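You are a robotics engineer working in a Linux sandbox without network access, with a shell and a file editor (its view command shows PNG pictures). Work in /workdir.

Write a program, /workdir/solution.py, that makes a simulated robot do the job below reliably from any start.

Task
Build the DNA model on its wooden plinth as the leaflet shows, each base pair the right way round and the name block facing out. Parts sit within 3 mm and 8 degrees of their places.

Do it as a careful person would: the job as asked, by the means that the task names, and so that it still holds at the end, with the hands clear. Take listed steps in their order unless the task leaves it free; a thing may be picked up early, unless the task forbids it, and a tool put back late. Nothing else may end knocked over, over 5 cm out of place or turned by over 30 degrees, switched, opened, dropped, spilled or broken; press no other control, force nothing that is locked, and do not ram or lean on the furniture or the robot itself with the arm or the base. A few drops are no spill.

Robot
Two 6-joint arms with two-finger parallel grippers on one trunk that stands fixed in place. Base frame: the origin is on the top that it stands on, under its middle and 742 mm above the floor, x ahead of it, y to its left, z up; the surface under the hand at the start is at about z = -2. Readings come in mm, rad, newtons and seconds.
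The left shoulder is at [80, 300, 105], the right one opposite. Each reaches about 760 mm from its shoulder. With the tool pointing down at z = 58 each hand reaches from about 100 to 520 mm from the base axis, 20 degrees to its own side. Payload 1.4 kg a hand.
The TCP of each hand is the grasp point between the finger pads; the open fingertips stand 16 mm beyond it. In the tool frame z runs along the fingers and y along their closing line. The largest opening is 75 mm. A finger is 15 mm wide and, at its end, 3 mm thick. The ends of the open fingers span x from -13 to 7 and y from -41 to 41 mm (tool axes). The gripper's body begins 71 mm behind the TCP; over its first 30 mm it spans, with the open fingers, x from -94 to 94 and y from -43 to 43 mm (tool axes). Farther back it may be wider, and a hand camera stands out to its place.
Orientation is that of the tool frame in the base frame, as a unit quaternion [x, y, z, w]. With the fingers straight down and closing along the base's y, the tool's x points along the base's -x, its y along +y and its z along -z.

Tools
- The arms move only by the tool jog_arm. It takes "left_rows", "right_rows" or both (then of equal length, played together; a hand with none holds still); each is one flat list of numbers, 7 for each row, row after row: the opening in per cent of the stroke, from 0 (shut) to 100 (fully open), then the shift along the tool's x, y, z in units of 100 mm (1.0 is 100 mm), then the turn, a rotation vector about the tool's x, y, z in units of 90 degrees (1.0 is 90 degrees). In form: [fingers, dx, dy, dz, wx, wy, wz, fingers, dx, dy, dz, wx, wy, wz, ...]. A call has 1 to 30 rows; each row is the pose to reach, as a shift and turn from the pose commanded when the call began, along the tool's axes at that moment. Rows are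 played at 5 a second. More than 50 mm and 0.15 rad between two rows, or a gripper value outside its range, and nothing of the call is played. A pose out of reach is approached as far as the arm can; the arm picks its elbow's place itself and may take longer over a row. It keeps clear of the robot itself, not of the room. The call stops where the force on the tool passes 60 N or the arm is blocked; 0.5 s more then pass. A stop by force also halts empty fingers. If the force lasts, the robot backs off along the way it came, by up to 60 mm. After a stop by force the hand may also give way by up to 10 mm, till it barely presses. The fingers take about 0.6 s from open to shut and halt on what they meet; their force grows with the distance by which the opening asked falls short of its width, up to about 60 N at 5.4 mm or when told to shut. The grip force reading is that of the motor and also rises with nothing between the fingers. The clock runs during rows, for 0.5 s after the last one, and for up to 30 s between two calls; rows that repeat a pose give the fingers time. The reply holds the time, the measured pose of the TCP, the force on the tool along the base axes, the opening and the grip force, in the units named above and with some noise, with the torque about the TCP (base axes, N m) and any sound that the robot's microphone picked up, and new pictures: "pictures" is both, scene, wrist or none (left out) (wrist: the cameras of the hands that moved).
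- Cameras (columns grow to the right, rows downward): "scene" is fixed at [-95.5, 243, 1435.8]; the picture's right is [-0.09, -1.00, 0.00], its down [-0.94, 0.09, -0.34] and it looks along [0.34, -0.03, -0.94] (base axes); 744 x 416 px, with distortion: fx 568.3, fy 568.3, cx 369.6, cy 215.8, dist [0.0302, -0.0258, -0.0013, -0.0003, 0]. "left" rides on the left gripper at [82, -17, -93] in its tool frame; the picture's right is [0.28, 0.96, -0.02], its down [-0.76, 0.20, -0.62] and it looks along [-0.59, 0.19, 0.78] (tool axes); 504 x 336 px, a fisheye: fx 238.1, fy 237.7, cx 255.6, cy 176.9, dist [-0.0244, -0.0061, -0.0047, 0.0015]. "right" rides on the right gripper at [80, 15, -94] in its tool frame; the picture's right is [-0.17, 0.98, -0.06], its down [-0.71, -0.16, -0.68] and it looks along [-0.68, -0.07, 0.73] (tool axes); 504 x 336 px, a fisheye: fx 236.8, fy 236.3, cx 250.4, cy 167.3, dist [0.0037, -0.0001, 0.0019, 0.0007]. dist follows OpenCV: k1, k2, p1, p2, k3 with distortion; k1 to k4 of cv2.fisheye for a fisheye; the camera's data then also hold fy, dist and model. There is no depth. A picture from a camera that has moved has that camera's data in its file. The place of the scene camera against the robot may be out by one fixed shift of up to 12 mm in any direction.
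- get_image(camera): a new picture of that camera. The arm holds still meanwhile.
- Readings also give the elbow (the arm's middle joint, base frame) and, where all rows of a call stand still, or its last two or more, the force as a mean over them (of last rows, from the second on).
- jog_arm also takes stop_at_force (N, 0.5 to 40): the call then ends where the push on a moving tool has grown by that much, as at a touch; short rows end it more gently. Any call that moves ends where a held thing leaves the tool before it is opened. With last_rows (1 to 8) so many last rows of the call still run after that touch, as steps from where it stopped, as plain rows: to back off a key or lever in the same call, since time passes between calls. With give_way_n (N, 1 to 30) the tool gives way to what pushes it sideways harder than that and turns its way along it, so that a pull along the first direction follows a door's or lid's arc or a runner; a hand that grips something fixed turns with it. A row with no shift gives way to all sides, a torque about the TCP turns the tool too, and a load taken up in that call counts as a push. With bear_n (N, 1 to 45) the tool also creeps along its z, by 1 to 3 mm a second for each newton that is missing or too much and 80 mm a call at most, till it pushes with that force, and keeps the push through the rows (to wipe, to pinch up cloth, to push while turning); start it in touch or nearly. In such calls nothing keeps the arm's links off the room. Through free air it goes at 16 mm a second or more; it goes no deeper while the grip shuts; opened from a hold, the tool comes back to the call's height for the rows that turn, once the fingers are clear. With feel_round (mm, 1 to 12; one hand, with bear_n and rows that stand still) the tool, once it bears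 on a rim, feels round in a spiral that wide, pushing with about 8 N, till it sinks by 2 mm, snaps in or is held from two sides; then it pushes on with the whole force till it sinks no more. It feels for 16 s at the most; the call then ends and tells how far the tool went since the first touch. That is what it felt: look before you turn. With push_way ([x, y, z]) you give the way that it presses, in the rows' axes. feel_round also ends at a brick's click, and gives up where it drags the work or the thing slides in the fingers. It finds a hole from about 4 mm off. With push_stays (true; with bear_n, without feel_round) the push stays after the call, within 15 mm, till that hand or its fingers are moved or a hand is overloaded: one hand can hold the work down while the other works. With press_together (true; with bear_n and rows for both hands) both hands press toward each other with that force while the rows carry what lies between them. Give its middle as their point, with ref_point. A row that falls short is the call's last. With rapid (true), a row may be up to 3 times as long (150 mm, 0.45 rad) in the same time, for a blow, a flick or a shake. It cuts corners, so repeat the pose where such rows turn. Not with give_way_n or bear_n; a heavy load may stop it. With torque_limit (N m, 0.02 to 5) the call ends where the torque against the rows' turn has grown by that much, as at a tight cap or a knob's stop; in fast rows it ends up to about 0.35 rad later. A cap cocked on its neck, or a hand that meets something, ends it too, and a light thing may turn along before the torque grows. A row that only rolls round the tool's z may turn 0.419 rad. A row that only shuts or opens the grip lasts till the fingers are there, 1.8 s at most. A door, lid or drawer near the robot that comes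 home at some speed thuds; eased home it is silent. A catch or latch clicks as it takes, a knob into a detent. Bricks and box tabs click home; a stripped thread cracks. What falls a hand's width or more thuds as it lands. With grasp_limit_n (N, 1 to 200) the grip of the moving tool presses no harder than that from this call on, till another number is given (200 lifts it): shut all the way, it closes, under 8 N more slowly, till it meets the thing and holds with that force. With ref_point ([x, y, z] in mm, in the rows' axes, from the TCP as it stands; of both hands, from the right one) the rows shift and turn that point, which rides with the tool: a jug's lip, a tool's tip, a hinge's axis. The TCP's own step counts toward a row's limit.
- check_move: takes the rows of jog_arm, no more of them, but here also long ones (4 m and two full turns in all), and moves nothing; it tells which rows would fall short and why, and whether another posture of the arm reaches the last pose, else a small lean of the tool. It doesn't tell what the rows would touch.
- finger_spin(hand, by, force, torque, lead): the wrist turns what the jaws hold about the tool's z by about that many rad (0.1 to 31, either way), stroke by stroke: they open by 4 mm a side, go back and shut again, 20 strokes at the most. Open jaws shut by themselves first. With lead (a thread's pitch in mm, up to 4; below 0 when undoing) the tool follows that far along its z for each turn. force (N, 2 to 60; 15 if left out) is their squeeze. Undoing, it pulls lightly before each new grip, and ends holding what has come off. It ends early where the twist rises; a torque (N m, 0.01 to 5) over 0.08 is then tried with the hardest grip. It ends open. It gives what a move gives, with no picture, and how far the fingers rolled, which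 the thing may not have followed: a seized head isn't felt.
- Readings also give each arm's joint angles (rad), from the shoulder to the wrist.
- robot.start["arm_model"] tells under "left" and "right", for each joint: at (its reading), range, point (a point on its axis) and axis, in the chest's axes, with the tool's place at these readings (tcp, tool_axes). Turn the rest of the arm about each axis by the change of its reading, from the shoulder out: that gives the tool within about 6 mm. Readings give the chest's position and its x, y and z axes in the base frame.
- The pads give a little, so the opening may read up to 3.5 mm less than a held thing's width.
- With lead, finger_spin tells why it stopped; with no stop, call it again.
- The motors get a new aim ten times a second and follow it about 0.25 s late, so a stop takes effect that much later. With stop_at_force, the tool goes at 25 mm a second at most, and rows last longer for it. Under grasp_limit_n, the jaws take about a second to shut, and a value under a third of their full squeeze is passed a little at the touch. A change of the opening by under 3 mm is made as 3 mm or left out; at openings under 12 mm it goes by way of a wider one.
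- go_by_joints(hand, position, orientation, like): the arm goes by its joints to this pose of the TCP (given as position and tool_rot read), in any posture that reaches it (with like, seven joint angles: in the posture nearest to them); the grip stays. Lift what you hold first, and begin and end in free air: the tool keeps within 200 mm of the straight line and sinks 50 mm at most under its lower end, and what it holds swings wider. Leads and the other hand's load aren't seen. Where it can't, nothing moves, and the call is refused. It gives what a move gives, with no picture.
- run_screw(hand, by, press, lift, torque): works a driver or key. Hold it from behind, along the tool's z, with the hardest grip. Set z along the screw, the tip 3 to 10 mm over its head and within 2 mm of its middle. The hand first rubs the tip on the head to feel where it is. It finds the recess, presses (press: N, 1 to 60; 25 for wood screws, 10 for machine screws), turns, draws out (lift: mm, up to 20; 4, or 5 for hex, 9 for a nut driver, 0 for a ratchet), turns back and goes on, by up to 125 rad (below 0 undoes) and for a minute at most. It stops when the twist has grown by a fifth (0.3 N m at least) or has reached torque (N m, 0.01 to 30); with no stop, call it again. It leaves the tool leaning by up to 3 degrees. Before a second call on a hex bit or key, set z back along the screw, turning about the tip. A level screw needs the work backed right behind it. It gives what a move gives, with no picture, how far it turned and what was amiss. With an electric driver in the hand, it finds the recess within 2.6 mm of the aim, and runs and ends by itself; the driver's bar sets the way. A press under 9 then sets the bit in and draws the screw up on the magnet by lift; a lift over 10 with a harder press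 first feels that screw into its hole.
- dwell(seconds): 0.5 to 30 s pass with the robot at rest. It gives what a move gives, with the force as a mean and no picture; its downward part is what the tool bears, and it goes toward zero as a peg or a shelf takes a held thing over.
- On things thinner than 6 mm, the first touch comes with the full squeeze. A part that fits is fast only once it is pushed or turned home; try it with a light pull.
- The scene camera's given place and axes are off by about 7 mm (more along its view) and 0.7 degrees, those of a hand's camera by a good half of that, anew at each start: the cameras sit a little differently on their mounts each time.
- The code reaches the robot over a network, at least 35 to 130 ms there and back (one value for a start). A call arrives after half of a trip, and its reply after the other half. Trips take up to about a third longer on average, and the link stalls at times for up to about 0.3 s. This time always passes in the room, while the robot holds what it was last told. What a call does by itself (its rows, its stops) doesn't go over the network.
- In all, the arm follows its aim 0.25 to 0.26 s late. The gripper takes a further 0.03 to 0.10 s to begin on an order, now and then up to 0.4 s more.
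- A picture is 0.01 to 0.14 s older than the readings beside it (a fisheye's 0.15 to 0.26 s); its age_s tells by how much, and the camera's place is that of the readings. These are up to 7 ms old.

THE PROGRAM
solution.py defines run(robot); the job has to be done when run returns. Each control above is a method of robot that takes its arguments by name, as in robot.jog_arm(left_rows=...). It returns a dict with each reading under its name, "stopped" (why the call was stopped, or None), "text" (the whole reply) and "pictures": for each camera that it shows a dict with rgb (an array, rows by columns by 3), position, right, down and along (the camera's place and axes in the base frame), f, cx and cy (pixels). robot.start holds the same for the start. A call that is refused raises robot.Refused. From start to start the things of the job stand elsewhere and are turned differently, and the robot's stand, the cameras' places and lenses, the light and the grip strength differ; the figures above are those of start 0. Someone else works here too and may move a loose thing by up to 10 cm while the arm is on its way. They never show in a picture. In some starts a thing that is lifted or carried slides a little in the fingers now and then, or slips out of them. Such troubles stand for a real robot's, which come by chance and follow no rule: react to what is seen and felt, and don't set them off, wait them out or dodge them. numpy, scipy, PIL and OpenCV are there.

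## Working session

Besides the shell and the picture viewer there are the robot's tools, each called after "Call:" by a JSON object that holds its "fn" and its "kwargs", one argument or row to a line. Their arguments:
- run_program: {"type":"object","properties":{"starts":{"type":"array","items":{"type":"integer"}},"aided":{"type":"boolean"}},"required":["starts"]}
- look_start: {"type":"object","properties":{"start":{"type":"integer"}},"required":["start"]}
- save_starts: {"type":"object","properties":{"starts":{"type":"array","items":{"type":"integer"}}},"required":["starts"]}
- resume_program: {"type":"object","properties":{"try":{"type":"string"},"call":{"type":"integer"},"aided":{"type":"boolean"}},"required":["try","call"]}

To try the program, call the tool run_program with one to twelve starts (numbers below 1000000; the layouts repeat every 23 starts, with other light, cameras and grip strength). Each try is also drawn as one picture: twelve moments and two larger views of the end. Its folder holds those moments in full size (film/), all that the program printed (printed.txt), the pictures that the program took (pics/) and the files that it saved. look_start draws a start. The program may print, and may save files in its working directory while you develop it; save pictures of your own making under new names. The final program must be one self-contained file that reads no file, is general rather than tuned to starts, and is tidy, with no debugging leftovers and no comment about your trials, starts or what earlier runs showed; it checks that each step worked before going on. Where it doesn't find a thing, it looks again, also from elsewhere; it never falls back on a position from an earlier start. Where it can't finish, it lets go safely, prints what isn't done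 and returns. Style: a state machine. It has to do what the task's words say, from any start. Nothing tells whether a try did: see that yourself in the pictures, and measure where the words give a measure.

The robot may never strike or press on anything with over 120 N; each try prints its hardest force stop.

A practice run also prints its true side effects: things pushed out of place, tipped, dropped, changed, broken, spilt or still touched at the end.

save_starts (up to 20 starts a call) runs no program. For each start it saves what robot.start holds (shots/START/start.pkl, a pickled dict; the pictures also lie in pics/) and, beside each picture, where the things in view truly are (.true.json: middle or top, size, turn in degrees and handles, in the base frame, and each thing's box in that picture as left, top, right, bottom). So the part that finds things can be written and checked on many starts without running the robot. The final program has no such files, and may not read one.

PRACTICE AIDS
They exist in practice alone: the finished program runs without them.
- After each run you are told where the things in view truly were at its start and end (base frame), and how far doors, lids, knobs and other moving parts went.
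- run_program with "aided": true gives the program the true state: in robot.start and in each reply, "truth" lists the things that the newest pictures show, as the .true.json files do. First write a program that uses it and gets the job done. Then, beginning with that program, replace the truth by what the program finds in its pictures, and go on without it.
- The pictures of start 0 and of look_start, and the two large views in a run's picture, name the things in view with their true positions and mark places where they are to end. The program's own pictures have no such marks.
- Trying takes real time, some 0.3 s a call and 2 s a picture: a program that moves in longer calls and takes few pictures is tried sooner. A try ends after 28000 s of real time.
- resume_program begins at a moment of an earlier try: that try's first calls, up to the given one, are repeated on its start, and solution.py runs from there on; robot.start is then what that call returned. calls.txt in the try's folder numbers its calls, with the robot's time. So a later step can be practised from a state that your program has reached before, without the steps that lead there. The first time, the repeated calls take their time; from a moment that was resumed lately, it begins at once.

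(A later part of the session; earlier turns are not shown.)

```bash
cd /workdir && cat src/m_skills.py src/g_arm.py src/c_kit.py
```

```text
# ---------------------------------------------------------------------------
# Moving and looking
# ---------------------------------------------------------------------------


class Setback(Exception):
    """A step did not work out; the state machine decides how to go on."""


def straight(A, B, step):
    """Poses from A to B, at most step mm or half as many degrees apart."""
    twist = to_twist(inverse(A) @ B)
    count = int(max(np.linalg.norm(twist[:3]), 2 * np.linalg.norm(twist[3:]) / DEG) / step) + 1
    return [A @ from_twist(twist * k / count) for k in range(1, count + 1)]


class Body:
    """The robot's two arms and eyes, working on the shared picture of the world."""

    def __init__(self, robot):
        self.world = World([Arm(robot, side) for side in ("left", "right")], robot.start)
        self.robot, self.hands, self.chance = robot, self.world.hands, np.random.default_rng(0)
        self.looks = [Look(self.world, hand, robot.start["pictures"][hand.arm.side]) for hand in self.hands]

    def sees(self, part):
        return part in self.looks[-1].fits

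    def perform(self, scripts, look=False):
        rest = 1 if look else 0
        reply = play(self.robot, {hand.arm: script + script[-1:] * rest for hand, script in scripts.items()}, look)
        for hand in scripts:
            hand.follow()
        if reply["stopped"]:
            raise Setback("the arm was stopped: " + reply["stopped"])
        for hand in scripts if look else ():
            if self.world.handled:
                self.world.belief.widen(self.world.handled, self.world.leeway(self.world.handled, 0.3, 0.3))
            self.looks = self.looks[-15:] + [Look(self.world, hand, reply["pictures"][hand.arm.side])]

    def riders(self, hand, gap):
        beads, load = hand_beads(hand, gap, 12), self.world.load_of(hand)
        if load:
            beads = np.vstack([beads, carried(load.local, load.shape.beads(12) * self.world.size)])
        return beads

    def route(self, hand, posture, opening, onward=()):
        """A clear way to a posture, from which the arm can go on to further ones; or None."""
        arm = hand.arm
        if not arm.in_step:
            arm.get_in_step()
            hand.follow()
        goal = posture.clip(arm.kin.low + 0.03, arm.kin.high - 0.03)
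        way = Route(Room(self.world, hand), goal, self.riders(hand, max(opening, arm.gap))).find()
        return way if way and arm.allows([*way, *onward], opening) else None

    def travel(self, hand, posture, opening=None, look=False, onward=()):
        """Goes to a posture through free air."""
        opening = hand.arm.opening if opening is None else opening
        hand.bound_for = hand.chain([posture, *onward][-1])[0]
        way = self.route(hand, posture, opening, onward)
        if way is None:
            raise Setback("there is no clear way for the %s arm" % hand.arm.side)
        stride = 28 if self.world.load_of(hand) else 38
        self.perform({hand: [(each, opening) for each in hand.arm.paced(way, stride)]}, look)

    def make_way_for(self, hand):
        """Sends every other hand to rest."""
        for other in self.hands:
            if other is not hand and np.abs(other.arm.aim - other.rest).max() > 0.05:
                self.travel(other, other.rest)

    def glide(self, hand, targets, grip, step, look=False, touching=False):
        """Takes a gripped frame straight through poses, making up for each joint's dead travel.

        In free air the way starts where the hand is. In touch it starts where the hand was bound
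        for, so that the push does not build up from call to call.
        """
        arm = hand.arm
        start = hand.bound_for if touching else hand.jaws.pose()
        way = [start @ inverse(grip)]
        for target in targets:
            way += straight(way[-1], target, step)
        dead = (arm.STICKING - hand.linkage.values[6:12]).clip(0)
        stray = (0.0 if touching else 0.5) * (arm.aim - arm.lag - arm.read)
        at, aim, heading, script = hand.posture_for(start)[0], arm.aim, arm.lag / arm.STICKING, []
        for posture in hand.reach(np.array(way[1:]), grip)[0]:
            change = posture - at
            moving = (np.abs(change) > 8e-4) | (change * heading > 0.6 * np.abs(change))
            aim = aim + moving * (change - stray + (np.sign(change) - heading) * dead)
            at, heading, stray = at + moving * change, np.where(moving, np.sign(change), heading), stray * ~moving
            script.append((aim.clip(arm.kin.low + 0.01, arm.kin.high - 0.01), arm.opening))
        hand.bound_for = hand.chain(at)[0]
        self.perform({hand: script}, look)

    def rise(self, hand, height, look=False):
        tips = shift(z=14)
        self.glide(hand, [shift(z=height) @ hand.jaws.pose() @ tips], inverse(tips), 8, look)

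    def push(self, hand, forces):
        """Adds these downward forces, one for each row, to the hand's push; the arm may ease off sooner."""
        arm = hand.arm
        play(self.robot, {arm: [(arm.aim + arm.bearing_down(arm.read, force), arm.opening) for force in forces]})
        hand.follow()

    def set_jaws(self, hand, opening, look=False):
        self.perform({hand: [(hand.arm.aim, opening)] * 3}, look)

    def put_down_here(self, hand):
        """Lowers the load until it rests on whatever is under it, and lets go."""
        load, before = self.world.load_of(hand), np.inf
        while self.world.floor + 1 < load.pose()[2, 3] < before - 2:
            before = load.pose()[2, 3]
            self.rise(hand, -7)
        self.set_jaws(hand, hand.arm.gap + JAW_PLAY)
        self.world.lose(load)
        self.rise(hand, PICK_HOVER)

    def view_merits(self, hand, cameras, points, normals, distance):
        """For each camera pose and point: how squarely and closely the point would show."""
        picture = Picture(self.robot.start["pictures"][hand.arm.side])
        sight = points - cameras[:, None, :3, 3]
        seen, far = sight @ cameras[:, :3, :3], np.linalg.norm(sight, axis=2)
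        back = inverse(hand.camera.local)
        fingers = [(FINGERS[side], back @ shift(y=side * FULL_GAP / 2), 1.0) for side in FINGERS]
        grid = np.indices(picture.size // 8).T * 8 + 4
        free = picture.inside(grid, 16) & (trace(fingers, picture.rays(grid.reshape(-1, 2)))[1] < 0).reshape(grid.shape[:2])
        free = cv2.erode(free.astype(np.float32), np.ones((5, 5), np.uint8))
        shown = cv2.remap(free, picture.pixels(seen).astype(np.float32) / 8 - 0.5, None, cv2.INTER_LINEAR)
        squareness = (-1.3 * (sight * normals).sum(2) / far).clip(0, 1)
        return shown * squareness * np.minimum(1.0, distance / far) ** 3

    def free_postures(self, hand, most_lean, most_sideways, count):
        """Postures, drawn at random, that hold the hand well clear of everything."""
        bearing, radius, z, lean, sideways, roll = self.chance.uniform(
            (-1.5, 130, 60, -0.2, -most_sideways, -1.6), (1.5, 540, 330, most_lean, most_sideways, 1.6),
            (count, 6)).T
        R = about(2, bearing) @ about(1, -lean) @ about(0, sideways) @ about(2, roll) @ DOWN[:3, :3]
        p = np.c_[hand.arm.kin.base[:2] + np.c_[radius * np.cos(bearing), radius * np.sin(bearing)], z]
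        postures, slack = hand.posture_for(poses(R, p))
        postures = postures[slack > 0.1]
        room = Room(self.world, hand, other_at_rest=True)
        return postures[(room.gaps(postures, hand_beads(hand, FULL_GAP, 40), 36) > (35, 18, 35)).all(1)]

    def view(self, points, normals, weights, distance):
        """Looks at points from where most of their weight shows; returns how well each did."""
        options = []
        for hand in self.hands:
            postures = self.free_postures(hand, 1.2, 0.5, 1500)
            merits = self.view_merits(hand, hand.chain(postures)[0] @ hand.camera.local, points, normals, distance)
            worth = merits @ weights / (20 + np.abs(postures - hand.arm.aim).sum(1))
            options += [(worth[k], hand, postures[k], merits[k]) for k in np.argsort(-worth)[:3]]
        for _, hand, posture, merits in sorted(options, key=lambda option: -option[0]):
            self.make_way_for(hand)
            if self.route(hand, posture, FULL_GAP):
                self.travel(hand, posture, FULL_GAP, look=True)
                return merits
        raise Setback("there is no clear way to a place to look from")

    def present(self, hand, part):
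        """Turns the underside of a held part to the other hand's camera, low over the table."""
        viewer = self.world.other(hand)
        holds, views = self.free_postures(hand, 2.0, 1.4, 5000), self.free_postures(viewer, 1.5, 1.0, 2500)
        places = hand.chain(holds)[0] @ part.local
        low = (places[:, 2, 3] < 180) & (np.abs(places[:, 1, 3]) < 300) & self.world.is_table(places[:, :2, 3])
        holds, places = holds[low], places[low]
        cameras = viewer.chain(views)[0] @ viewer.camera.local
        worth = self.view_merits(viewer, cameras, places[:, :3, 3], -0.7 * places[:, :3, 2], 150) ** 2
        worth /= 100 + places[:, 2, 3]
        for view, hold in zip(*np.unravel_index(np.argsort(-worth, axis=None)[:3000], worth.shape)):
            own = arm_beads(hand, holds[hold], self.riders(hand, hand.arm.gap))
            other = arm_beads(viewer, views[view], self.riders(viewer, FULL_GAP))
            if ((cdist(own[:, :3], other[:, :3]) - own[:, 3:] - other[:, 3]).min() > 45
                    and self.route(hand, holds[hold], 0.0)):
                self.travel(hand, holds[hold])
                self.travel(viewer, views[view], FULL_GAP, look=True)
                return
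        raise Setback("the hands cannot meet to look under the %s" % part.kind.name)


# ---------------------------------------------------------------------------
# Driving an arm
# ---------------------------------------------------------------------------

FULL_GAP = 75.0
DOWN = np.diag([-1.0, 1.0, -1.0, 1.0])


class Arm:
    """Keeps one arm's readings and the posture it was last told, and turns postures into rows."""

    # Friction leaves each joint about this far short of its aim.
    STICKING = np.array([1.8, 4.8, 4.6, 4.5, 2.6, 2.3]) * 1e-3
    # How hard each joint pulls toward its aim, in N mm for a rad.
    STIFFNESS = np.array([80, 80, 80, 10, 10, 10]) * 1e3

    def __init__(self, robot, side):
        self.robot, self.side = robot, side
        self.kin = Kinematics(robot.start, side)
        self.note(robot.start)
        self.aim, self.lag, self.opening = self.read, np.zeros(6), FULL_GAP
        self.in_step = False

    def note(self, reply):
        quaternion = reply[self.side + "_tool_rot"]
        self.tool = pose(Rotation.from_quat(quaternion).as_matrix(), reply[self.side + "_position"])
        self.read = self.kin.solve(self.tool)[0]
        self.gap, self.joint_angles = reply[self.side + "_finger_gap"], reply[self.side + "_joint angles"]
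        self.force = np.array(reply[self.side + "_contact_force"], float)

    def get_in_step(self):
        """Rows count from the commanded pose; only a move to an absolute pose makes it known."""
        for margin in (0.05, 0.15, 0.3):
            posture = self.read.clip(self.kin.low + margin, self.kin.high - margin)
            T = self.kin.tool(posture)
            try:
                reply = self.robot.go_by_joints(
                    hand=self.side, position=T[:3, 3].tolist(), like=list(self.joint_angles),
                    orientation=Rotation.from_matrix(T[:3, :3]).as_quat().tolist())
            except self.robot.Refused:
                continue
            self.note(reply)
            self.in_step = not reply["stopped"]
            self.aim = posture if self.in_step else self.read
            return

    def paced(self, postures, stride):
        """The way through the postures, in rows of at most stride mm that start and end gently."""
        corners = np.vstack([self.aim, postures])
        shares = np.linspace(0, 1, 9)[1:, None, None]
        fine = corners[:-1] + shares * np.diff(corners, axis=0)
        fine = np.vstack([self.aim, fine.transpose(1, 0, 2).reshape(-1, 6)])
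        T = self.kin.tool(fine)
        step = np.maximum(np.linalg.norm(np.diff(T[:, :3, 3], axis=0), axis=1),
                          200 * np.linalg.norm(np.diff(T[:, :3, :3], axis=0), axis=(1, 2)))
        gone = np.r_[0.0, np.cumsum(step + 1e-9)]
        for count in itertools.count(1):
            speeds = np.minimum(np.arange(1, count + 1), np.arange(count, 0, -1)).clip(0, 3) / 3
            if speeds.sum() * stride >= gone[-1]:
                break
        marks = np.cumsum(speeds) / speeds.sum() * gone[-1]
        return list(np.transpose([np.interp(marks, gone, joint) for joint in fine.T]))

    def bearing_down(self, posture, force):
        """How far beyond a posture the joints must aim for the TCP to push straight down."""
        return -force * self.kin.jacobian(posture, self.kin.tool(posture)[:3, 3])[2] / self.STIFFNESS

    def rows(self, script):
        back, rows = inverse(self.kin.tool(self.aim)), []
        for posture, opening in script:
            twist = to_twist(back @ self.kin.tool(posture))
            rows += [100 * opening / FULL_GAP, *twist[:3] / 100, *twist[3:] / (90 * DEG)]
        return [float(value) for value in rows]

    def allows(self, postures, opening):
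        """Whether the robot's guard against meeting its own body lets the arm through these postures."""
        rows = self.rows([(posture, opening) for posture in postures[::-1 - len(postures) // 20][::-1]])
        return "robot's body" not in self.robot.check_move(**{self.side + "_rows": rows})["text"]

    def played(self, script, reply):
        self.note(reply)
        for posture, self.opening in script:
            self.lag = (self.lag + posture - self.aim).clip(-self.STICKING, self.STICKING)
            self.aim = posture
        if reply["stopped"]:
            self.aim, self.in_step = self.read, False


def play(robot, scripts, look=False):
    """Plays a list of (posture, opening) on each arm at once, and returns the last reply."""
    length = max(len(script) for script in scripts.values())
    for first in range(0, length, 30):
        pieces = {arm: (script + script[-1:] * length)[first:min(first + 30, length)]
                  for arm, script in scripts.items()}
        call = {"pictures": "wrist"} if look and first + 30 >= length else {}
        reply = robot.jog_arm(**call, **{arm.side + "_rows": arm.rows(pieces[arm]) for arm in pieces})
        if "out of reach" in reply["text"]:
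            reply = {**reply, "stopped": reply["stopped"] or "a row fell short"}
        for arm in pieces:
            arm.played(pieces[arm], reply)
        if reply["stopped"]:
            break
    return reply


# ---------------------------------------------------------------------------
# The kit at its nominal size, and the gripper
# ---------------------------------------------------------------------------

# The leaflet's strand from the plinth up, and where its first base points on the plinth.
STRAND = "ATGGCTAAC"
FIRST_TURN, TWIST, RISE = -20 * DEG, 36 * DEG, 18.7
HUB_HEIGHT, PAIR_HEIGHT, PEG_TOP = 9.7, 8.1, 25.8
PLINTH_TOP, PLINTH_HUB, FRAME_Y = 20.8, 46.1, -53.0


def rung_shape():
    solids = [(lathe((15, 0), (15, HUB_HEIGHT)), GREY), (peg(8, 5, HUB_HEIGHT, PEG_TOP, 1.9), GREY)]
    balls = []
    sugar, phosphate = (55, 0, 9.5), (52.6, 16.05, 18.45)
    backbone = [(54.15, -9.95, 3.9), sugar, phosphate, (50.1, 22.8, 22.2)]
    for T in (turn(), turn(z=np.pi)):
        solids.append((apply(T, box(12, 55, -3.9, 3.9, 2.0, 7.7)), GREY))
        solids += [(apply(T, rod(a, b, 3.5)), PURPLE) for a, b in zip(backbone, backbone[1:])]
        balls += [(apply(T, sugar), 8.1, PURPLE), (apply(T, phosphate), 5.65, ORANGE)]
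    return Shape(solids, balls)


def pair_shape(long_colour, short_colour):
    def end(x):
        outline = ((abs(x), 10.8), (37, 10.8), (43.75, 5.8))
        return np.vstack([box(a, a, -b, b, 0, PAIR_HEIGHT) for a, b in outline]) * (np.sign(x), 1, 1)

    walls = ((-8.3, 8.3, 5.4, 10.8), (-8.3, 8.3, -10.8, -5.4), (-12, -8.3, -10.8, 10.8))
    return Shape([(end(8.3), long_colour), (end(-12), short_colour)]
                 + [(box(*wall, 0, PAIR_HEIGHT), long_colour) for wall in walls])


def plinth_shape():
    slab = np.vstack([peg(69.6, 69.6, 4.5, PLINTH_TOP, 1.5), rectangle(-65, 65, -65, 65, 0)])
    disc = lathe((29.8, PLINTH_TOP), (29.8, 23.3), (28.05, 28.9), sides=32)
    frame = ((-39.8, 39.8, 8.55, 12.4), (-39.8, 39.8, -12.4, -8.55), (35.9, 39.8, -8.55, 8.55),
             (-39.8, -35.9, -8.55, 8.55))
    return Shape([(slab, WOOD), (disc, STEEL), (lathe((15.05, 28.9), (15.05, PLINTH_HUB)), GREY),
                  (apply(turn(z=FIRST_TURN - TWIST), peg(8, 5.1, PLINTH_HUB, 52.7, 1.6)), GREY)]
                 + [(box(*wall, PLINTH_TOP, 26.3) + (0, FRAME_Y, 0), STEEL) for wall in frame])


def finger_shape(side):
    """A finger in the tool's axes with its pad at y = 0, and the gripper's body behind it."""
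    sections = [rectangle(-5.4, 6.3, 0, 2.7, 16), rectangle(-28.9, 5.7, 0.8, 7.6, -10.7),
                rectangle(-62.3, 7.1, 3.4, 23, -47.5)]
    solids = [(sections[0] + sections[1], FINGER), (sections[1] + sections[2], FINGER),
              (box(-64, 8, -1, 27, -75, -46), UNKNOWN), (box(-94, 8, -45, 28, -100, -59), UNKNOWN)]
    return Shape([(np.multiply(corners, (1, side, 1)), material) for corners, material in solids])


class Kind:
    """A sort of part.

    symmetry, fit_symmetry: the turn about its z after which it looks, and sits, the same.
    patches: (material, middle, least and most area) of the colour patches that betray it.
    grips: for each turn of the jaws about its z, in degrees, its width between them.
    tip_height: how far the fingertips stay above its foot.
    """

    def __init__(self, name, shape, symmetries, patches, grips=None, tip_height=0.0):
        self.name, self.shape, self.patches = name, shape, patches
        self.symmetry, self.fit_symmetry = np.multiply(symmetries, DEG)
        self.grips, self.tip_height = grips, tip_height


def pair_kind(name, long_colour, short_colour):
    patches = [(long_colour, (17, 0, 6), 250, 2500), (short_colour, (-27, 0, 6), 150, 1500)]
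    return Kind(name, pair_shape(long_colour, short_colour), (360, 360), patches, {0: 21.6, 180: 21.6}, 1.7)


RUNG = Kind("rung", rung_shape(), (180, 180), [(PURPLE, (55, 0, 10), 70, 700)],
            {0: 10, 90: 16, 180: 10, 270: 16}, HUB_HEIGHT + 2.5)
PAIR_AT, PAIR_GC = pair_kind("A-T pair", GREEN, RED), pair_kind("G-C pair", YELLOW, BLUE)
PLINTH = Kind("plinth", plinth_shape(), (360, 360), [(WOOD, (0, 0, 14), 4000, 30000)])
BLOCK = Kind("name block", Shape([(box(-35, 35, -8, 8, 0, 18.9), WHITE)]), (180, 360), [],
             {0: 16, 180: 16}, 9.0)
CAP = Kind("cap", Shape([(lathe((14.6, 0), (14.6, 15.8), (11.9, 20.5), (6, 23.6)), BLACK)]), (0.1, 180),
           [(BLACK, (0, 0, 11), 350, 1300)], dict.fromkeys(range(0, 360, 30), 29.2), 4.0)
KINDS = (PLINTH, RUNG, PAIR_AT, PAIR_GC, CAP, BLOCK)
FINGERS = {side: finger_shape(side) for side in (1, -1)}


class Step:
    """One part to add, and its place on the plinth.

    snug: how far above its place the part binds, so that it has to be pressed from there on.
    entry: from how far above that its seat guides it.
    under: the step that adds its seat.
    """

    def __init__(self, name, kind, place, entry, under=None, snug=0.0):
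        self.name, self.kind, self.place = name, kind, place
        self.entry, self.under, self.snug, self.part = entry, under, snug, None


def leaflet_steps(strand):
    steps, rung = [Step("name block", BLOCK, shift(0, FRAME_Y, PLINTH_TOP), 5.5)], None
    place = shift(z=PLINTH_HUB) @ turn(z=FIRST_TURN)
    for layer, base in enumerate(strand, 1):
        rung = Step("rung %d" % layer, RUNG, place, PEG_TOP - RISE, rung)
        way_round = turn(z=0 if base in "AG" else np.pi)
        steps += [rung, Step("base pair %d" % layer, PAIR_AT if base in "AT" else PAIR_GC,
                             place @ shift(z=HUB_HEIGHT) @ way_round, PEG_TOP - HUB_HEIGHT, rung)]
        place = place @ shift(z=RISE) @ turn(z=TWIST)
    return steps + [Step("cap", CAP, rung.place @ shift(z=RISE), 2.3, rung, snug=4.7)]
```

```bash
cd /workdir && cat src/n_machine.py
```

```text
# ---------------------------------------------------------------------------
# The state machine
# ---------------------------------------------------------------------------


class Builder:
    """Each state is a method that does one thing, checks it and returns the next state."""

    MOST_SETBACKS, MOST_SEARCHES, MOST_MOVES = 10, 14, 90
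    PRESSES = (26, 35, 45, 45)

    def __init__(self, robot):
        self.robot, self.body = robot, Body(robot)
        self.world = self.body.world
        self.planner = Planner(self.world)
        self.steps = leaflet_steps(STRAND)
        self.move, self.no_block_at, self.model_in_doubt = None, [], False
        self.setbacks = self.searches = self.moves = self.presses = 0

    def run(self):
        state = self.survey
        while state:
            try:
                state = state()
            except (Setback, self.robot.Refused) as trouble:
                print("Setback:", trouble)
                self.setbacks += 1
                state = self.recover if self.setbacks <= self.MOST_SETBACKS + 4 else self.finish

    # -- Finding things ------------------------------------------------------

    def survey(self):
        """Both hands look over the table from high up."""
        body, world = self.body, self.world
        for hand in body.hands:
            hand.arm.get_in_step()
        for view in ((35, 300, 200, 16), (-35, 300, 200, 16), (-50, 170, 160, 4), (0, 170, 160, 4),
                     (50, 170, 160, 4)):
            body.perform({hand: [(posture, FULL_GAP) for posture in hand.arm.paced([hand.overview(*view)], 38)]
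                          for hand in body.hands}, look=True)
        world.leaflet = find_leaflet(world, body.looks)
        for look in body.looks:
            world.curiosity *= 1 - 0.7 * body.view_merits(look.hand, look.camera()[None], self.cells(), UP, 330)[0]
        self.look_for_block(body.looks)
        return self.choose

    def cells(self):
        return np.c_[self.world.cells, np.full(len(self.world.cells), self.world.floor)]

    def look_for_block(self, looks):
        place = find_block(self.world, looks, self.no_block_at)
        if place is not None:
            block = self.world.add(BLOCK, place)
            self.world.belief.forget(block, spread((2.5, 2.5, 0.1), (0.1, 0.1, 3)))

    def missing(self):
        """The kinds of which fewer loose parts are known than the open steps need."""
        wanted = [PLINTH] + [step.kind for step in self.steps if not step.part]
        return [kind for kind in KINDS if len(self.world.loose(kind)) < wanted.count(kind)]

    def search(self):
        """One more look at the table, where a missing part is most likely."""
        self.searches += 1
        self.world.curiosity *= 1 - 0.7 * self.body.view(self.cells(), UP, self.world.curiosity, 330)
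        if BLOCK in self.missing():
            self.look_for_block(self.body.looks[-1 - min(self.searches, 3):])
        return self.choose

    def read_lettering(self, block):
        """Looks at one of the block's long sides; returns that side and whether the name is on it."""
        for _ in range(3):
            normals = np.outer((-1, 1), block.pose()[:3, 1])
            self.body.view(block.pose()[:3, 3] + 8 * normals + 10 * UP, normals, np.ones(2), 190)
            if block not in self.world.parts:
                break
            if self.body.sees(block):
                side, named = lettering(self.body.looks[-1], block)
                if named is not None:
                    return side, named
        return None, False

    def find_front(self):
        """Finds out which side of the name block bears the name, and makes that its -y side."""
        block = self.world.handled = self.world.loose(BLOCK)[0]
        side, named = self.read_lettering(block)
        if side is None:
            self.no_block_at.append(block.pose()[:2, 3])
            self.give_up_on(block)
        if named == (side > 0):
            block.put(block.parent, block.local @ turn(z=np.pi), spread((1, 1, 0.1), (0.1, 0.1, 1)))
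        block.turn_known = True
        return self.choose

    def confirm(self, part):
        """Makes sure that a part is where it is believed to be, if need be by looking from elsewhere."""
        for _ in range(2):
            if part in self.world.parts and not self.body.sees(part):
                self.body.view(self.world.top_of(part)[None, :3, 3], UP, np.ones(1), 190)
        if not self.body.sees(part):
            self.give_up_on(part)

    def give_up_on(self, part):
        if part in self.world.parts:
            self.world.lose(part)
        raise Setback("the %s is not where it was" % part.kind.name)

    # -- Deciding ------------------------------------------------------------

    def choose(self):
        """Decides on the next move toward the first open step of the leaflet."""
        world, planner = self.world, self.planner
        step = next((step for step in self.steps if not step.part), None)
        if self.setbacks > self.MOST_SETBACKS or self.moves > self.MOST_MOVES:
            return self.finish
        if step is None or self.model_in_doubt:
            return self.inspect
        parts = world.loose(step.kind)
        needed_now = not (parts and world.plinth)
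        if self.missing() and self.searches < (self.MOST_SEARCHES if needed_now else 2):
            return self.search
        if needed_now:
            print("The %s was not found." % (step.kind if world.plinth else PLINTH).name)
            return self.finish
        if step.kind is BLOCK and not parts[0].turn_known:
            return self.find_front
        if step.snug and parts[0].parent is world.plinth and parts[0].turn_known:
            return self.bring_thumb
        hemmed = planner.hemmed_in()
        urgent = ([part for part in parts if part.parent is world.plinth]
                  or [part for part in parts if part in hemmed])
        self.move = planner.supply(step, urgent) if urgent else None
        if step.under and step.under.under:
            for part in hemmed:
                self.move = self.move or (planner.clear_away(part) if part.relays < 2 else None)
        self.move = self.move or planner.supply(step, parts)
        if not self.move:
            raise Setback("no hand can bring %s to its place" % step.name)
        self.moves += 1
        return self.approach

    # -- Taking a part -------------------------------------------------------

    def approach(self):
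        """Brings the open jaws down around the part, by sight."""
        body, move = self.body, self.move
        hand, part = move.hand, move.part
        body.make_way_for(hand)
        self.world.handled = part
        hover, low = hand.reach(np.array([shift(z=PICK_HOVER) @ part.pose(), part.pose()]), move.grip)[0]
        body.travel(hand, hover, move.width + JAW_PLAY, look=True, onward=[low])
        for tolerance in (0.0, 2.0, 2.2, 2.5, 3.2):
            if not body.sees(part):
                self.give_up_on(part)
            off = (hand.jaws.pose() @ inverse(move.grip) - part.pose())[:3, 3]
            DEBUG("approach", off)
            if np.linalg.norm(off[:2]) < 1.4 * tolerance and abs(off[2]) < tolerance:
                return self.grasp
            way = [shift(z=z) @ part.pose() for z in (0.8 * off[2], 0.1 * off[2], 0.0)]
            body.glide(hand, way, move.grip, 6, look=True)
        raise Setback("the jaws do not get around the %s" % part.kind.name)

    def holds(self):
        return abs(self.move.hand.arm.gap + 1 - self.move.width) < 3.5

    def grasp(self):
        """Shuts the jaws, checks the width between them and lifts."""
        move = self.move
        hand, part = move.hand, move.part
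        in_jaws = inverse(hand.jaws.pose()) @ part.pose()
        planned = inverse(move.grip)
        self.body.set_jaws(hand, 0.0)
        if not self.holds():
            raise Setback("the jaws did not shut on the %s" % part.kind.name)
        # The pads centre the part and square it with themselves.
        lean = rotation_vector(in_jaws[:3, :3] @ planned[:3, :3].T)[1]
        in_jaws = pose(turn(y=lean) @ planned, in_jaws[:3, 3] * (1, 0, 1))
        part.put(hand.jaws, in_jaws @ turn(z=move.twin_turn), spread(0.7, 0.7))
        self.body.rise(hand, PICK_HOVER)
        return self.carry if part.turn_known else self.find_slot

    def find_slot(self):
        """Shows the cap's underside to the other hand's camera, to learn how its slot lies."""
        hand, cap = self.move.hand, self.move.part
        for _ in range(4):
            self.body.present(hand, cap)
            yaw, match = slot_in(self.body.looks[-1], cap)
            DEBUG("slot", yaw / DEG, match)
            self.body.make_way_for(hand)
            if match > 0.6:
                cap.put(hand.jaws, cap.local @ turn(z=yaw), spread(0.7, 0.7))
                self.move.spot, cap.turn_known = self.move.spot @ turn(z=yaw), True
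                return self.carry
        raise Setback("the slot in the cap does not show")

    # -- Putting it in its place ---------------------------------------------

    def goal(self):
        step = self.move.step
        return seat_of(self.world, step) @ shift(z=step.snug * self.world.size) if step else self.move.spot

    def entry(self):
        return self.move.step.entry * self.world.size

    def offset(self):
        """The twist from the goal to the part."""
        off = to_twist(inverse(self.goal()) @ self.move.part.pose())
        off[5] = wrap(off[5], self.move.part.kind.fit_symmetry)
        return off

    def check_load(self):
        if not self.holds():
            raise Setback("the %s has slipped out of the fingers" % self.move.part.kind.name)

    def model(self):
        return [self.world.plinth] + [step.part for step in self.steps if step.part]

    def sees_seat(self):
        return any(map(self.body.sees, self.model()[-2:]))

    def steer(self, offsets, step, look=False, touching=False):
        """Takes the held part through poses relative to its goal."""
        if touching:
            self.world.jolt(1.0)
        self.body.glide(self.move.hand, [self.goal() @ T for T in offsets], inverse(self.move.part.local),
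                        step, look, touching)

    def carry(self):
        """Takes the part over its goal, and checks that both are as expected."""
        body, move = self.body, self.move
        height = self.entry() + SEAT_HOVER if move.step else PICK_HOVER
        for higher in (0, 10, 20):
            posture, lean = move.hand.reach(shift(z=height + higher) @ self.goal(), inverse(move.part.local))
            if lean == np.inf:
                raise Setback("the %s cannot be put down with this grip" % move.part.kind.name)
            body.travel(move.hand, posture, look=True)
            self.check_load()
            if np.linalg.norm(self.offset()[:2]) > 12:
                continue
            if not move.step:
                return self.set_down
            if body.sees(move.part) and self.sees_seat():
                return self.align
        self.model_in_doubt = not self.sees_seat()
        raise Setback("the %s and its place do not show as they should" % move.part.kind.name)

    def set_down(self):
        """Stands the part on the table, to be taken again."""
        move = self.move
        beads = carried(move.spot[None], move.part.shape.beads(8) * self.world.size)
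        if Room(self.world, move.hand).clearance(beads, 5)[0] < 5:
            raise Setback("the spot for the %s is no longer free" % move.part.kind.name)
        self.steer([shift(z=6), shift(z=2), shift(z=-1.5)], 5)
        move.part.relays += 1
        T = move.part.pose()
        move.part.put(self.world.table, shift(*T[:2, 3]) @ turn(z=yaw_of(T)),
                      spread((1, 1, 0.1), (0.1, 0.1, 1.5)))
        self.let_go()
        return self.choose

    def align(self):
        """Centres the part just above its seat, by sight."""
        tolerance = 0.5 if self.move.part.kind is BLOCK else 0.9
        for gap in (3.5, 2.5, 2.0, 2.0):
            self.steer([shift(z=self.entry() + gap)], 4, look=True)
            self.check_load()
            off = self.offset()
            DEBUG("align", off)
            miss = np.abs(off[[0, 1, 5]] / (1, 1, 1.2 * DEG)).max() if self.body.sees(self.move.part) else np.inf
            if miss < tolerance:
                break
        if miss > 5:
            raise Setback("the %s does not come to hang over its seat" % self.move.part.kind.name)
        return self.insert

    def insert(self):
        """Lowers the part with a light push, and eases it about where it catches."""
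        move = self.move
        # Every further attempt comes down a little differently.
        miss = from_twist(self.body.chance.normal(0, spread((0.4, 0.4, 0), (0, 0, 1))) * min(move.attempts, 2))
        move.attempts += 1
        if move.part.kind is CAP:
            # The cap's shadow on its seat would pass for a slide in the fingers.
            self.world.handled = None
        self.steer([miss @ shift(z=self.entry() + 1), miss @ shift(z=self.entry() - 4)], 1.5)
        catches = 0
        for _ in range(8):
            height = self.offset()[2]
            aim = max(height - 7, -3.0)
            self.steer([shift(z=aim)], 2, look=aim < -2, touching=True)
            DEBUG("insert", aim, self.offset())
            if self.offset()[2] < 1.3 and aim < -2:
                return self.release
            if self.offset()[2] > height - 2:
                catches += 1
                if catches > 2:
                    break
                angles = np.arange(10) * np.pi / 4
                circle = [shift(1.8 * catches * np.cos(a), 1.8 * catches * np.sin(a), aim + 2)
                          @ turn(z=1.5 * catches * DEG * np.sin(1.5 * a)) for a in angles]
                self.steer(circle + [shift(z=aim + 2)], 4, look=True, touching=True)
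        if move.step.snug:
            # It may have bound already, and would then lift the top rung with it.
            return self.release
        self.steer([shift(z=self.entry() + 8)], 3, look=True, touching=True)
        if move.attempts >= 4:
            raise Setback("%s does not go home" % move.step.name)
        return self.align

    def let_go(self):
        self.body.set_jaws(self.move.hand, self.move.width + JAW_PLAY)
        self.body.rise(self.move.hand, PICK_HOVER - 6, look=True)
        self.confirm(self.move.part)

    def release(self):
        """Lets go, and checks from above that the part sits in its place."""
        step, part, plinth = self.move.step, self.move.part, self.world.plinth
        part.put(plinth, inverse(plinth.pose()) @ self.goal(),
                 spread((0.7, 0.7, 0.5 + step.snug / 4), (0.4, 0.4, 1.2)))
        self.let_go()
        off = self.offset()
        DEBUG("released", off, part.local[:2, 3])
        if step.snug:
            return self.bring_thumb
        if np.abs(off[:3]).max() > 2.0 or np.linalg.norm(off[3:]) > 5 * DEG:
            raise Setback("%s does not sit right" % step.name)
        return self.tick_off

    def bring_thumb(self):
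        """Brings a level hand over the cap, to press it as a thumb would: that cannot buckle the helix."""
        cap = self.world.loose(CAP)[0]
        move = self.move = self.planner.thumb(self.steps[-1], cap, max(self.PRESSES))
        self.body.make_way_for(move.hand)
        self.body.travel(move.hand, move.hand.reach(self.world.top_of(cap, PICK_HOVER), move.grip)[0], 0.0, look=True)
        return self.press

    def press(self):
        """Presses the cap, harder each time, and sees from the side how far it has gone."""
        body, world, move = self.body, self.world, self.move
        hand, cap = move.hand, move.part
        force = self.PRESSES[min(self.presses, len(self.PRESSES) - 1)] - 4
        self.presses += 1
        body.glide(hand, [world.top_of(cap, 8)], move.grip, 5, look=True)
        body.glide(hand, [world.top_of(cap)], move.grip, 2)
        body.push(hand, (1, 2, 3, 4))
        off = (hand.jaws.pose() @ inverse(move.grip) - world.top_of(cap))[:3, 3]
        DEBUG("thumb on", off, hand.arm.force)
        bears = np.abs(off[:2]).max() < 4 and off[2] > -7
        body.push(hand, np.r_[np.linspace(2, force, 13), force, np.linspace(force, -4, 13)] if bears else (-2, -4))
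        world.belief.loosen(cap, spread((0.3, 0.3, 3), 0.3))
        body.glide(hand, [world.top_of(cap, 20)], move.grip, 6, look=True)
        height = to_twist(inverse(seat_of(world, move.step)) @ cap.pose())[2]
        DEBUG("insert", height)
        last = self.presses >= len(self.PRESSES)
        if not body.sees(cap):
            self.confirm(cap)
            raise Setback("the cap's gap does not show")
        if height < (2.6 if last else 1.3):
            return self.tick_off
        if height > move.step.snug + 1.5 and self.presses > 1:
            cap.turn_known, self.presses = False, 0
            raise Setback("the cap's slot does not take the peg")
        return self.finish if last else self.press

    def tick_off(self):
        self.move.step.part, self.move.part.built_in = self.move.part, True
        self.move, self.setbacks, self.searches = None, 0, 0
        return self.choose

    # -- Setbacks and the end ------------------------------------------------

    def recover(self):
        """Gets the hand into free air; what it still holds is stood on the table to start afresh."""
        move, world = self.move, self.world
        if move is None:
            return self.search
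        hand, part = move.hand, move.part
        hand.troubles.append(hand.bound_for)
        if world.load_of(hand) and self.holds():
            self.body.rise(hand, 20, look=True)
            move.step, move.spot = None, self.planner.refuge(hand, part)
            return self.carry
        if world.load_of(hand):
            world.lose(part)
        self.move = None
        self.body.set_jaws(hand, move.width + JAW_PLAY)
        self.body.rise(hand, PICK_HOVER, look=True)
        return self.choose

    def inspect(self):
        """Looks at the model from two sides. Steps whose parts have come off it are open again."""
        body, world = self.body, self.world
        world.jolt(3.0 if self.model_in_doubt else 0.5)
        evidence = dict.fromkeys(self.model(), 0.0)
        around = about(2, np.arange(0, 360, 30) * DEG) @ unit(np.array([2, 0, 1]))
        points = np.repeat([world.top_of(part)[:3, 3] for part in evidence], len(around), axis=0)
        weights = np.ones(len(points))
        for _ in range(2):
            weights *= 1 - body.view(points, np.resize(around, points.shape), weights, 280)
            for part in evidence:
                evidence[part] += body.looks[-1].evidence(part)
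        DEBUG("inspect", np.round(list(evidence.values())).astype(int).tolist())
        self.model_in_doubt = max(evidence.values()) <= 0
        if self.model_in_doubt:
            raise Setback("the plinth is not where it was")
        for step in [step for step in reversed(self.steps) if step.part]:
            if evidence[step.part] > -10:
                break
            world.lose(step.part)
            step.part, self.presses = None, 0
        return self.finish if self.steps[-1].part else self.choose

    def faults(self):
        """What is not as the leaflet shows it."""
        for step in self.steps:
            if not step.part:
                yield "%s is not in" % step.name
                continue
            off = to_twist(inverse(sized(step.place, self.world.size)) @ step.part.local)
            mm, degrees = np.linalg.norm(off[:3]), np.linalg.norm(off[3:]) / DEG
            DEBUG("final", step.name, off) if mm > 1.5 or degrees > 3 else 0
            if mm > 3 or degrees > 8:
                yield "%s sits %.1f mm and %.0f degrees off" % (step.name, mm, degrees)

    def finish(self):
        """Puts down what is still held, takes the hands clear and tells what is not done."""
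        try:
            for hand in filter(self.world.load_of, self.body.hands):
                self.body.put_down_here(hand)
            self.body.make_way_for(None)
        except (Setback, self.robot.Refused) as trouble:
            print("The hands stay where they are:", trouble)
        faults = list(self.faults())
        print("Not done: %s." % "; ".join(faults) if faults else "The model is built.")


def run(robot):
    Builder(robot).run()
```

```bash
cd /workdir && for s in 51 61; do echo == $s; cat runs/019_start$s/printed.txt | cut -c1-200 | head -30; done; for s in 54 62 63 64; do echo == $s; cat runs/019_start$s/printed.txt | cut -c1-200 | head; done; cat dev/rec.py
```

```text
== 51
35 moves 15 setbacks; Not done: rung 9 is not in; base pair 9 is not in; cap is not in.
== 61
21 moves 11 setbacks; Not done: rung 5 is not in; base pair 5 is not in; rung 6 is not in; b
== 54
26 moves 2 setbacks; The model is built.
== 62
27 moves 2 setbacks; The model is built.
== 63
25 moves 1 setbacks; The model is built.
== 64
23 moves 1 setbacks; The model is built.


import pickle, traceback, time
np.set_printoptions(precision=2,suppress=True,linewidth=200)
def DEBUG(*a):
    f=lambda x: f'{x[:3]} {x[3:]/DEG}' if isinstance(x,np.ndarray) and x.shape==(6,) else f'{x:.2f}' if isinstance(x,float) else x
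    x=''
    if a[0] in('approach','align','insert','released'):
        m=BUILDER.move; lk=BUILDER.body.looks[-1]; q=lambda p:(lambda f:f'{f.quality:.2f}/{f.count}' if f else '-')(lk.fits.get(p) or lk.misfits.get(p))+'!'*(p not in lk.fits)
        x=f'F {m.hand.arm.force} q {q(m.part)} {q(m.step.under.part if m.step and m.step.under else BUILDER.world.plinth)}'
    print(f'  [{len(REC.log)-1}]',*map(f,a),x)
def _wrap(cls,name,before):
    old=getattr(cls,name)
    def new(self,*a,**k): before(self,*a,**k); return old(self,*a,**k)
    setattr(cls,name,new)
def _b(s): global BUILDER; BUILDER=s
_wrap(Builder,'run',_b)
def _a(s):
    m=s.move; G=m.grip
    print(f'[{len(REC.log)-1}] t={REC.last["clock"]:.0f} MOVE',m.hand.arm.side,m.part.kind.name,m.part.pose()[:3,3].round(),'->',m.step.name if m.step else m.spot[:2,3].round(),f'w {m.width:.1f} lean {np.arcsin(G[2,0])/DEG:.0f}')
_wrap(Builder,'approach',_a)
_wrap(World,'lose',lambda s,p:DEBUG('LOSE',p.kind.name,p.pose()[:3,3].round(),p.sightings))
_wrap(World,'add',lambda s,k,T,*a:len(REC.log)>8 and DEBUG('ADD',k.name,T[:3,3].round(),tilt_of(T)/DEG))
_wrap(Builder,'search',lambda s:DEBUG('SEARCH',[k.name for k in s.missing()]))
class Rec:
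    def __init__(s,robot):
        s.r=robot; s.log=[]; s.start=robot.start; s.Refused=robot.Refused; s.add('start',{},robot.start); s.last=robot.start
    def add(s,n,k,o):
        if isinstance(o,dict): o={**o,'pictures':{c:{a:b for a,b in p.items() if a!='rgb'}|{'sum':int(np.asarray(p['rgb']).sum())} for c,p in (o.get('pictures') or {}).items()}}
        s.log.append((n,k,o))
    def __getattr__(s,n):
        def f(**k):
            try: o=getattr(s.r,n)(**k)
            except s.Refused as e:
                s.add(n,k,str(e)); print('REFUSED',n,e); raise
            s.add(n,k,o)
            if 'clock' in o: s.last=o
            if o.get('stopped'): print('STOPPED',len(s.log)-1,o['stopped'])
            for l in o.get('text','').split('\n'):
                if not l.startswith(('clock','left_','right_','chest','left joints','right joints')) and '.png' not in l and l.strip() and not l.startswith(('stop','every row')): print('  TEXT',len(s.log)-1,l[:200])
            return o
        return f
_run=run
def run(robot):
    global REC
    import sys
    REC=R=Rec(robot); so=sys.stdout; sys.stdout=f=open('trace.txt','w')
    try: _run(R)
    except Exception: print(traceback.format_exc())
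    finally: pickle.dump(R.log,open('log.pkl','wb')); sys.stdout=so; f.close()
    L=open('trace.txt').read().split('\n'); print(sum('MOVE' in l for l in L),'moves',sum('Setback' in l for l in L),'setbacks;',L[-2][:70])
```

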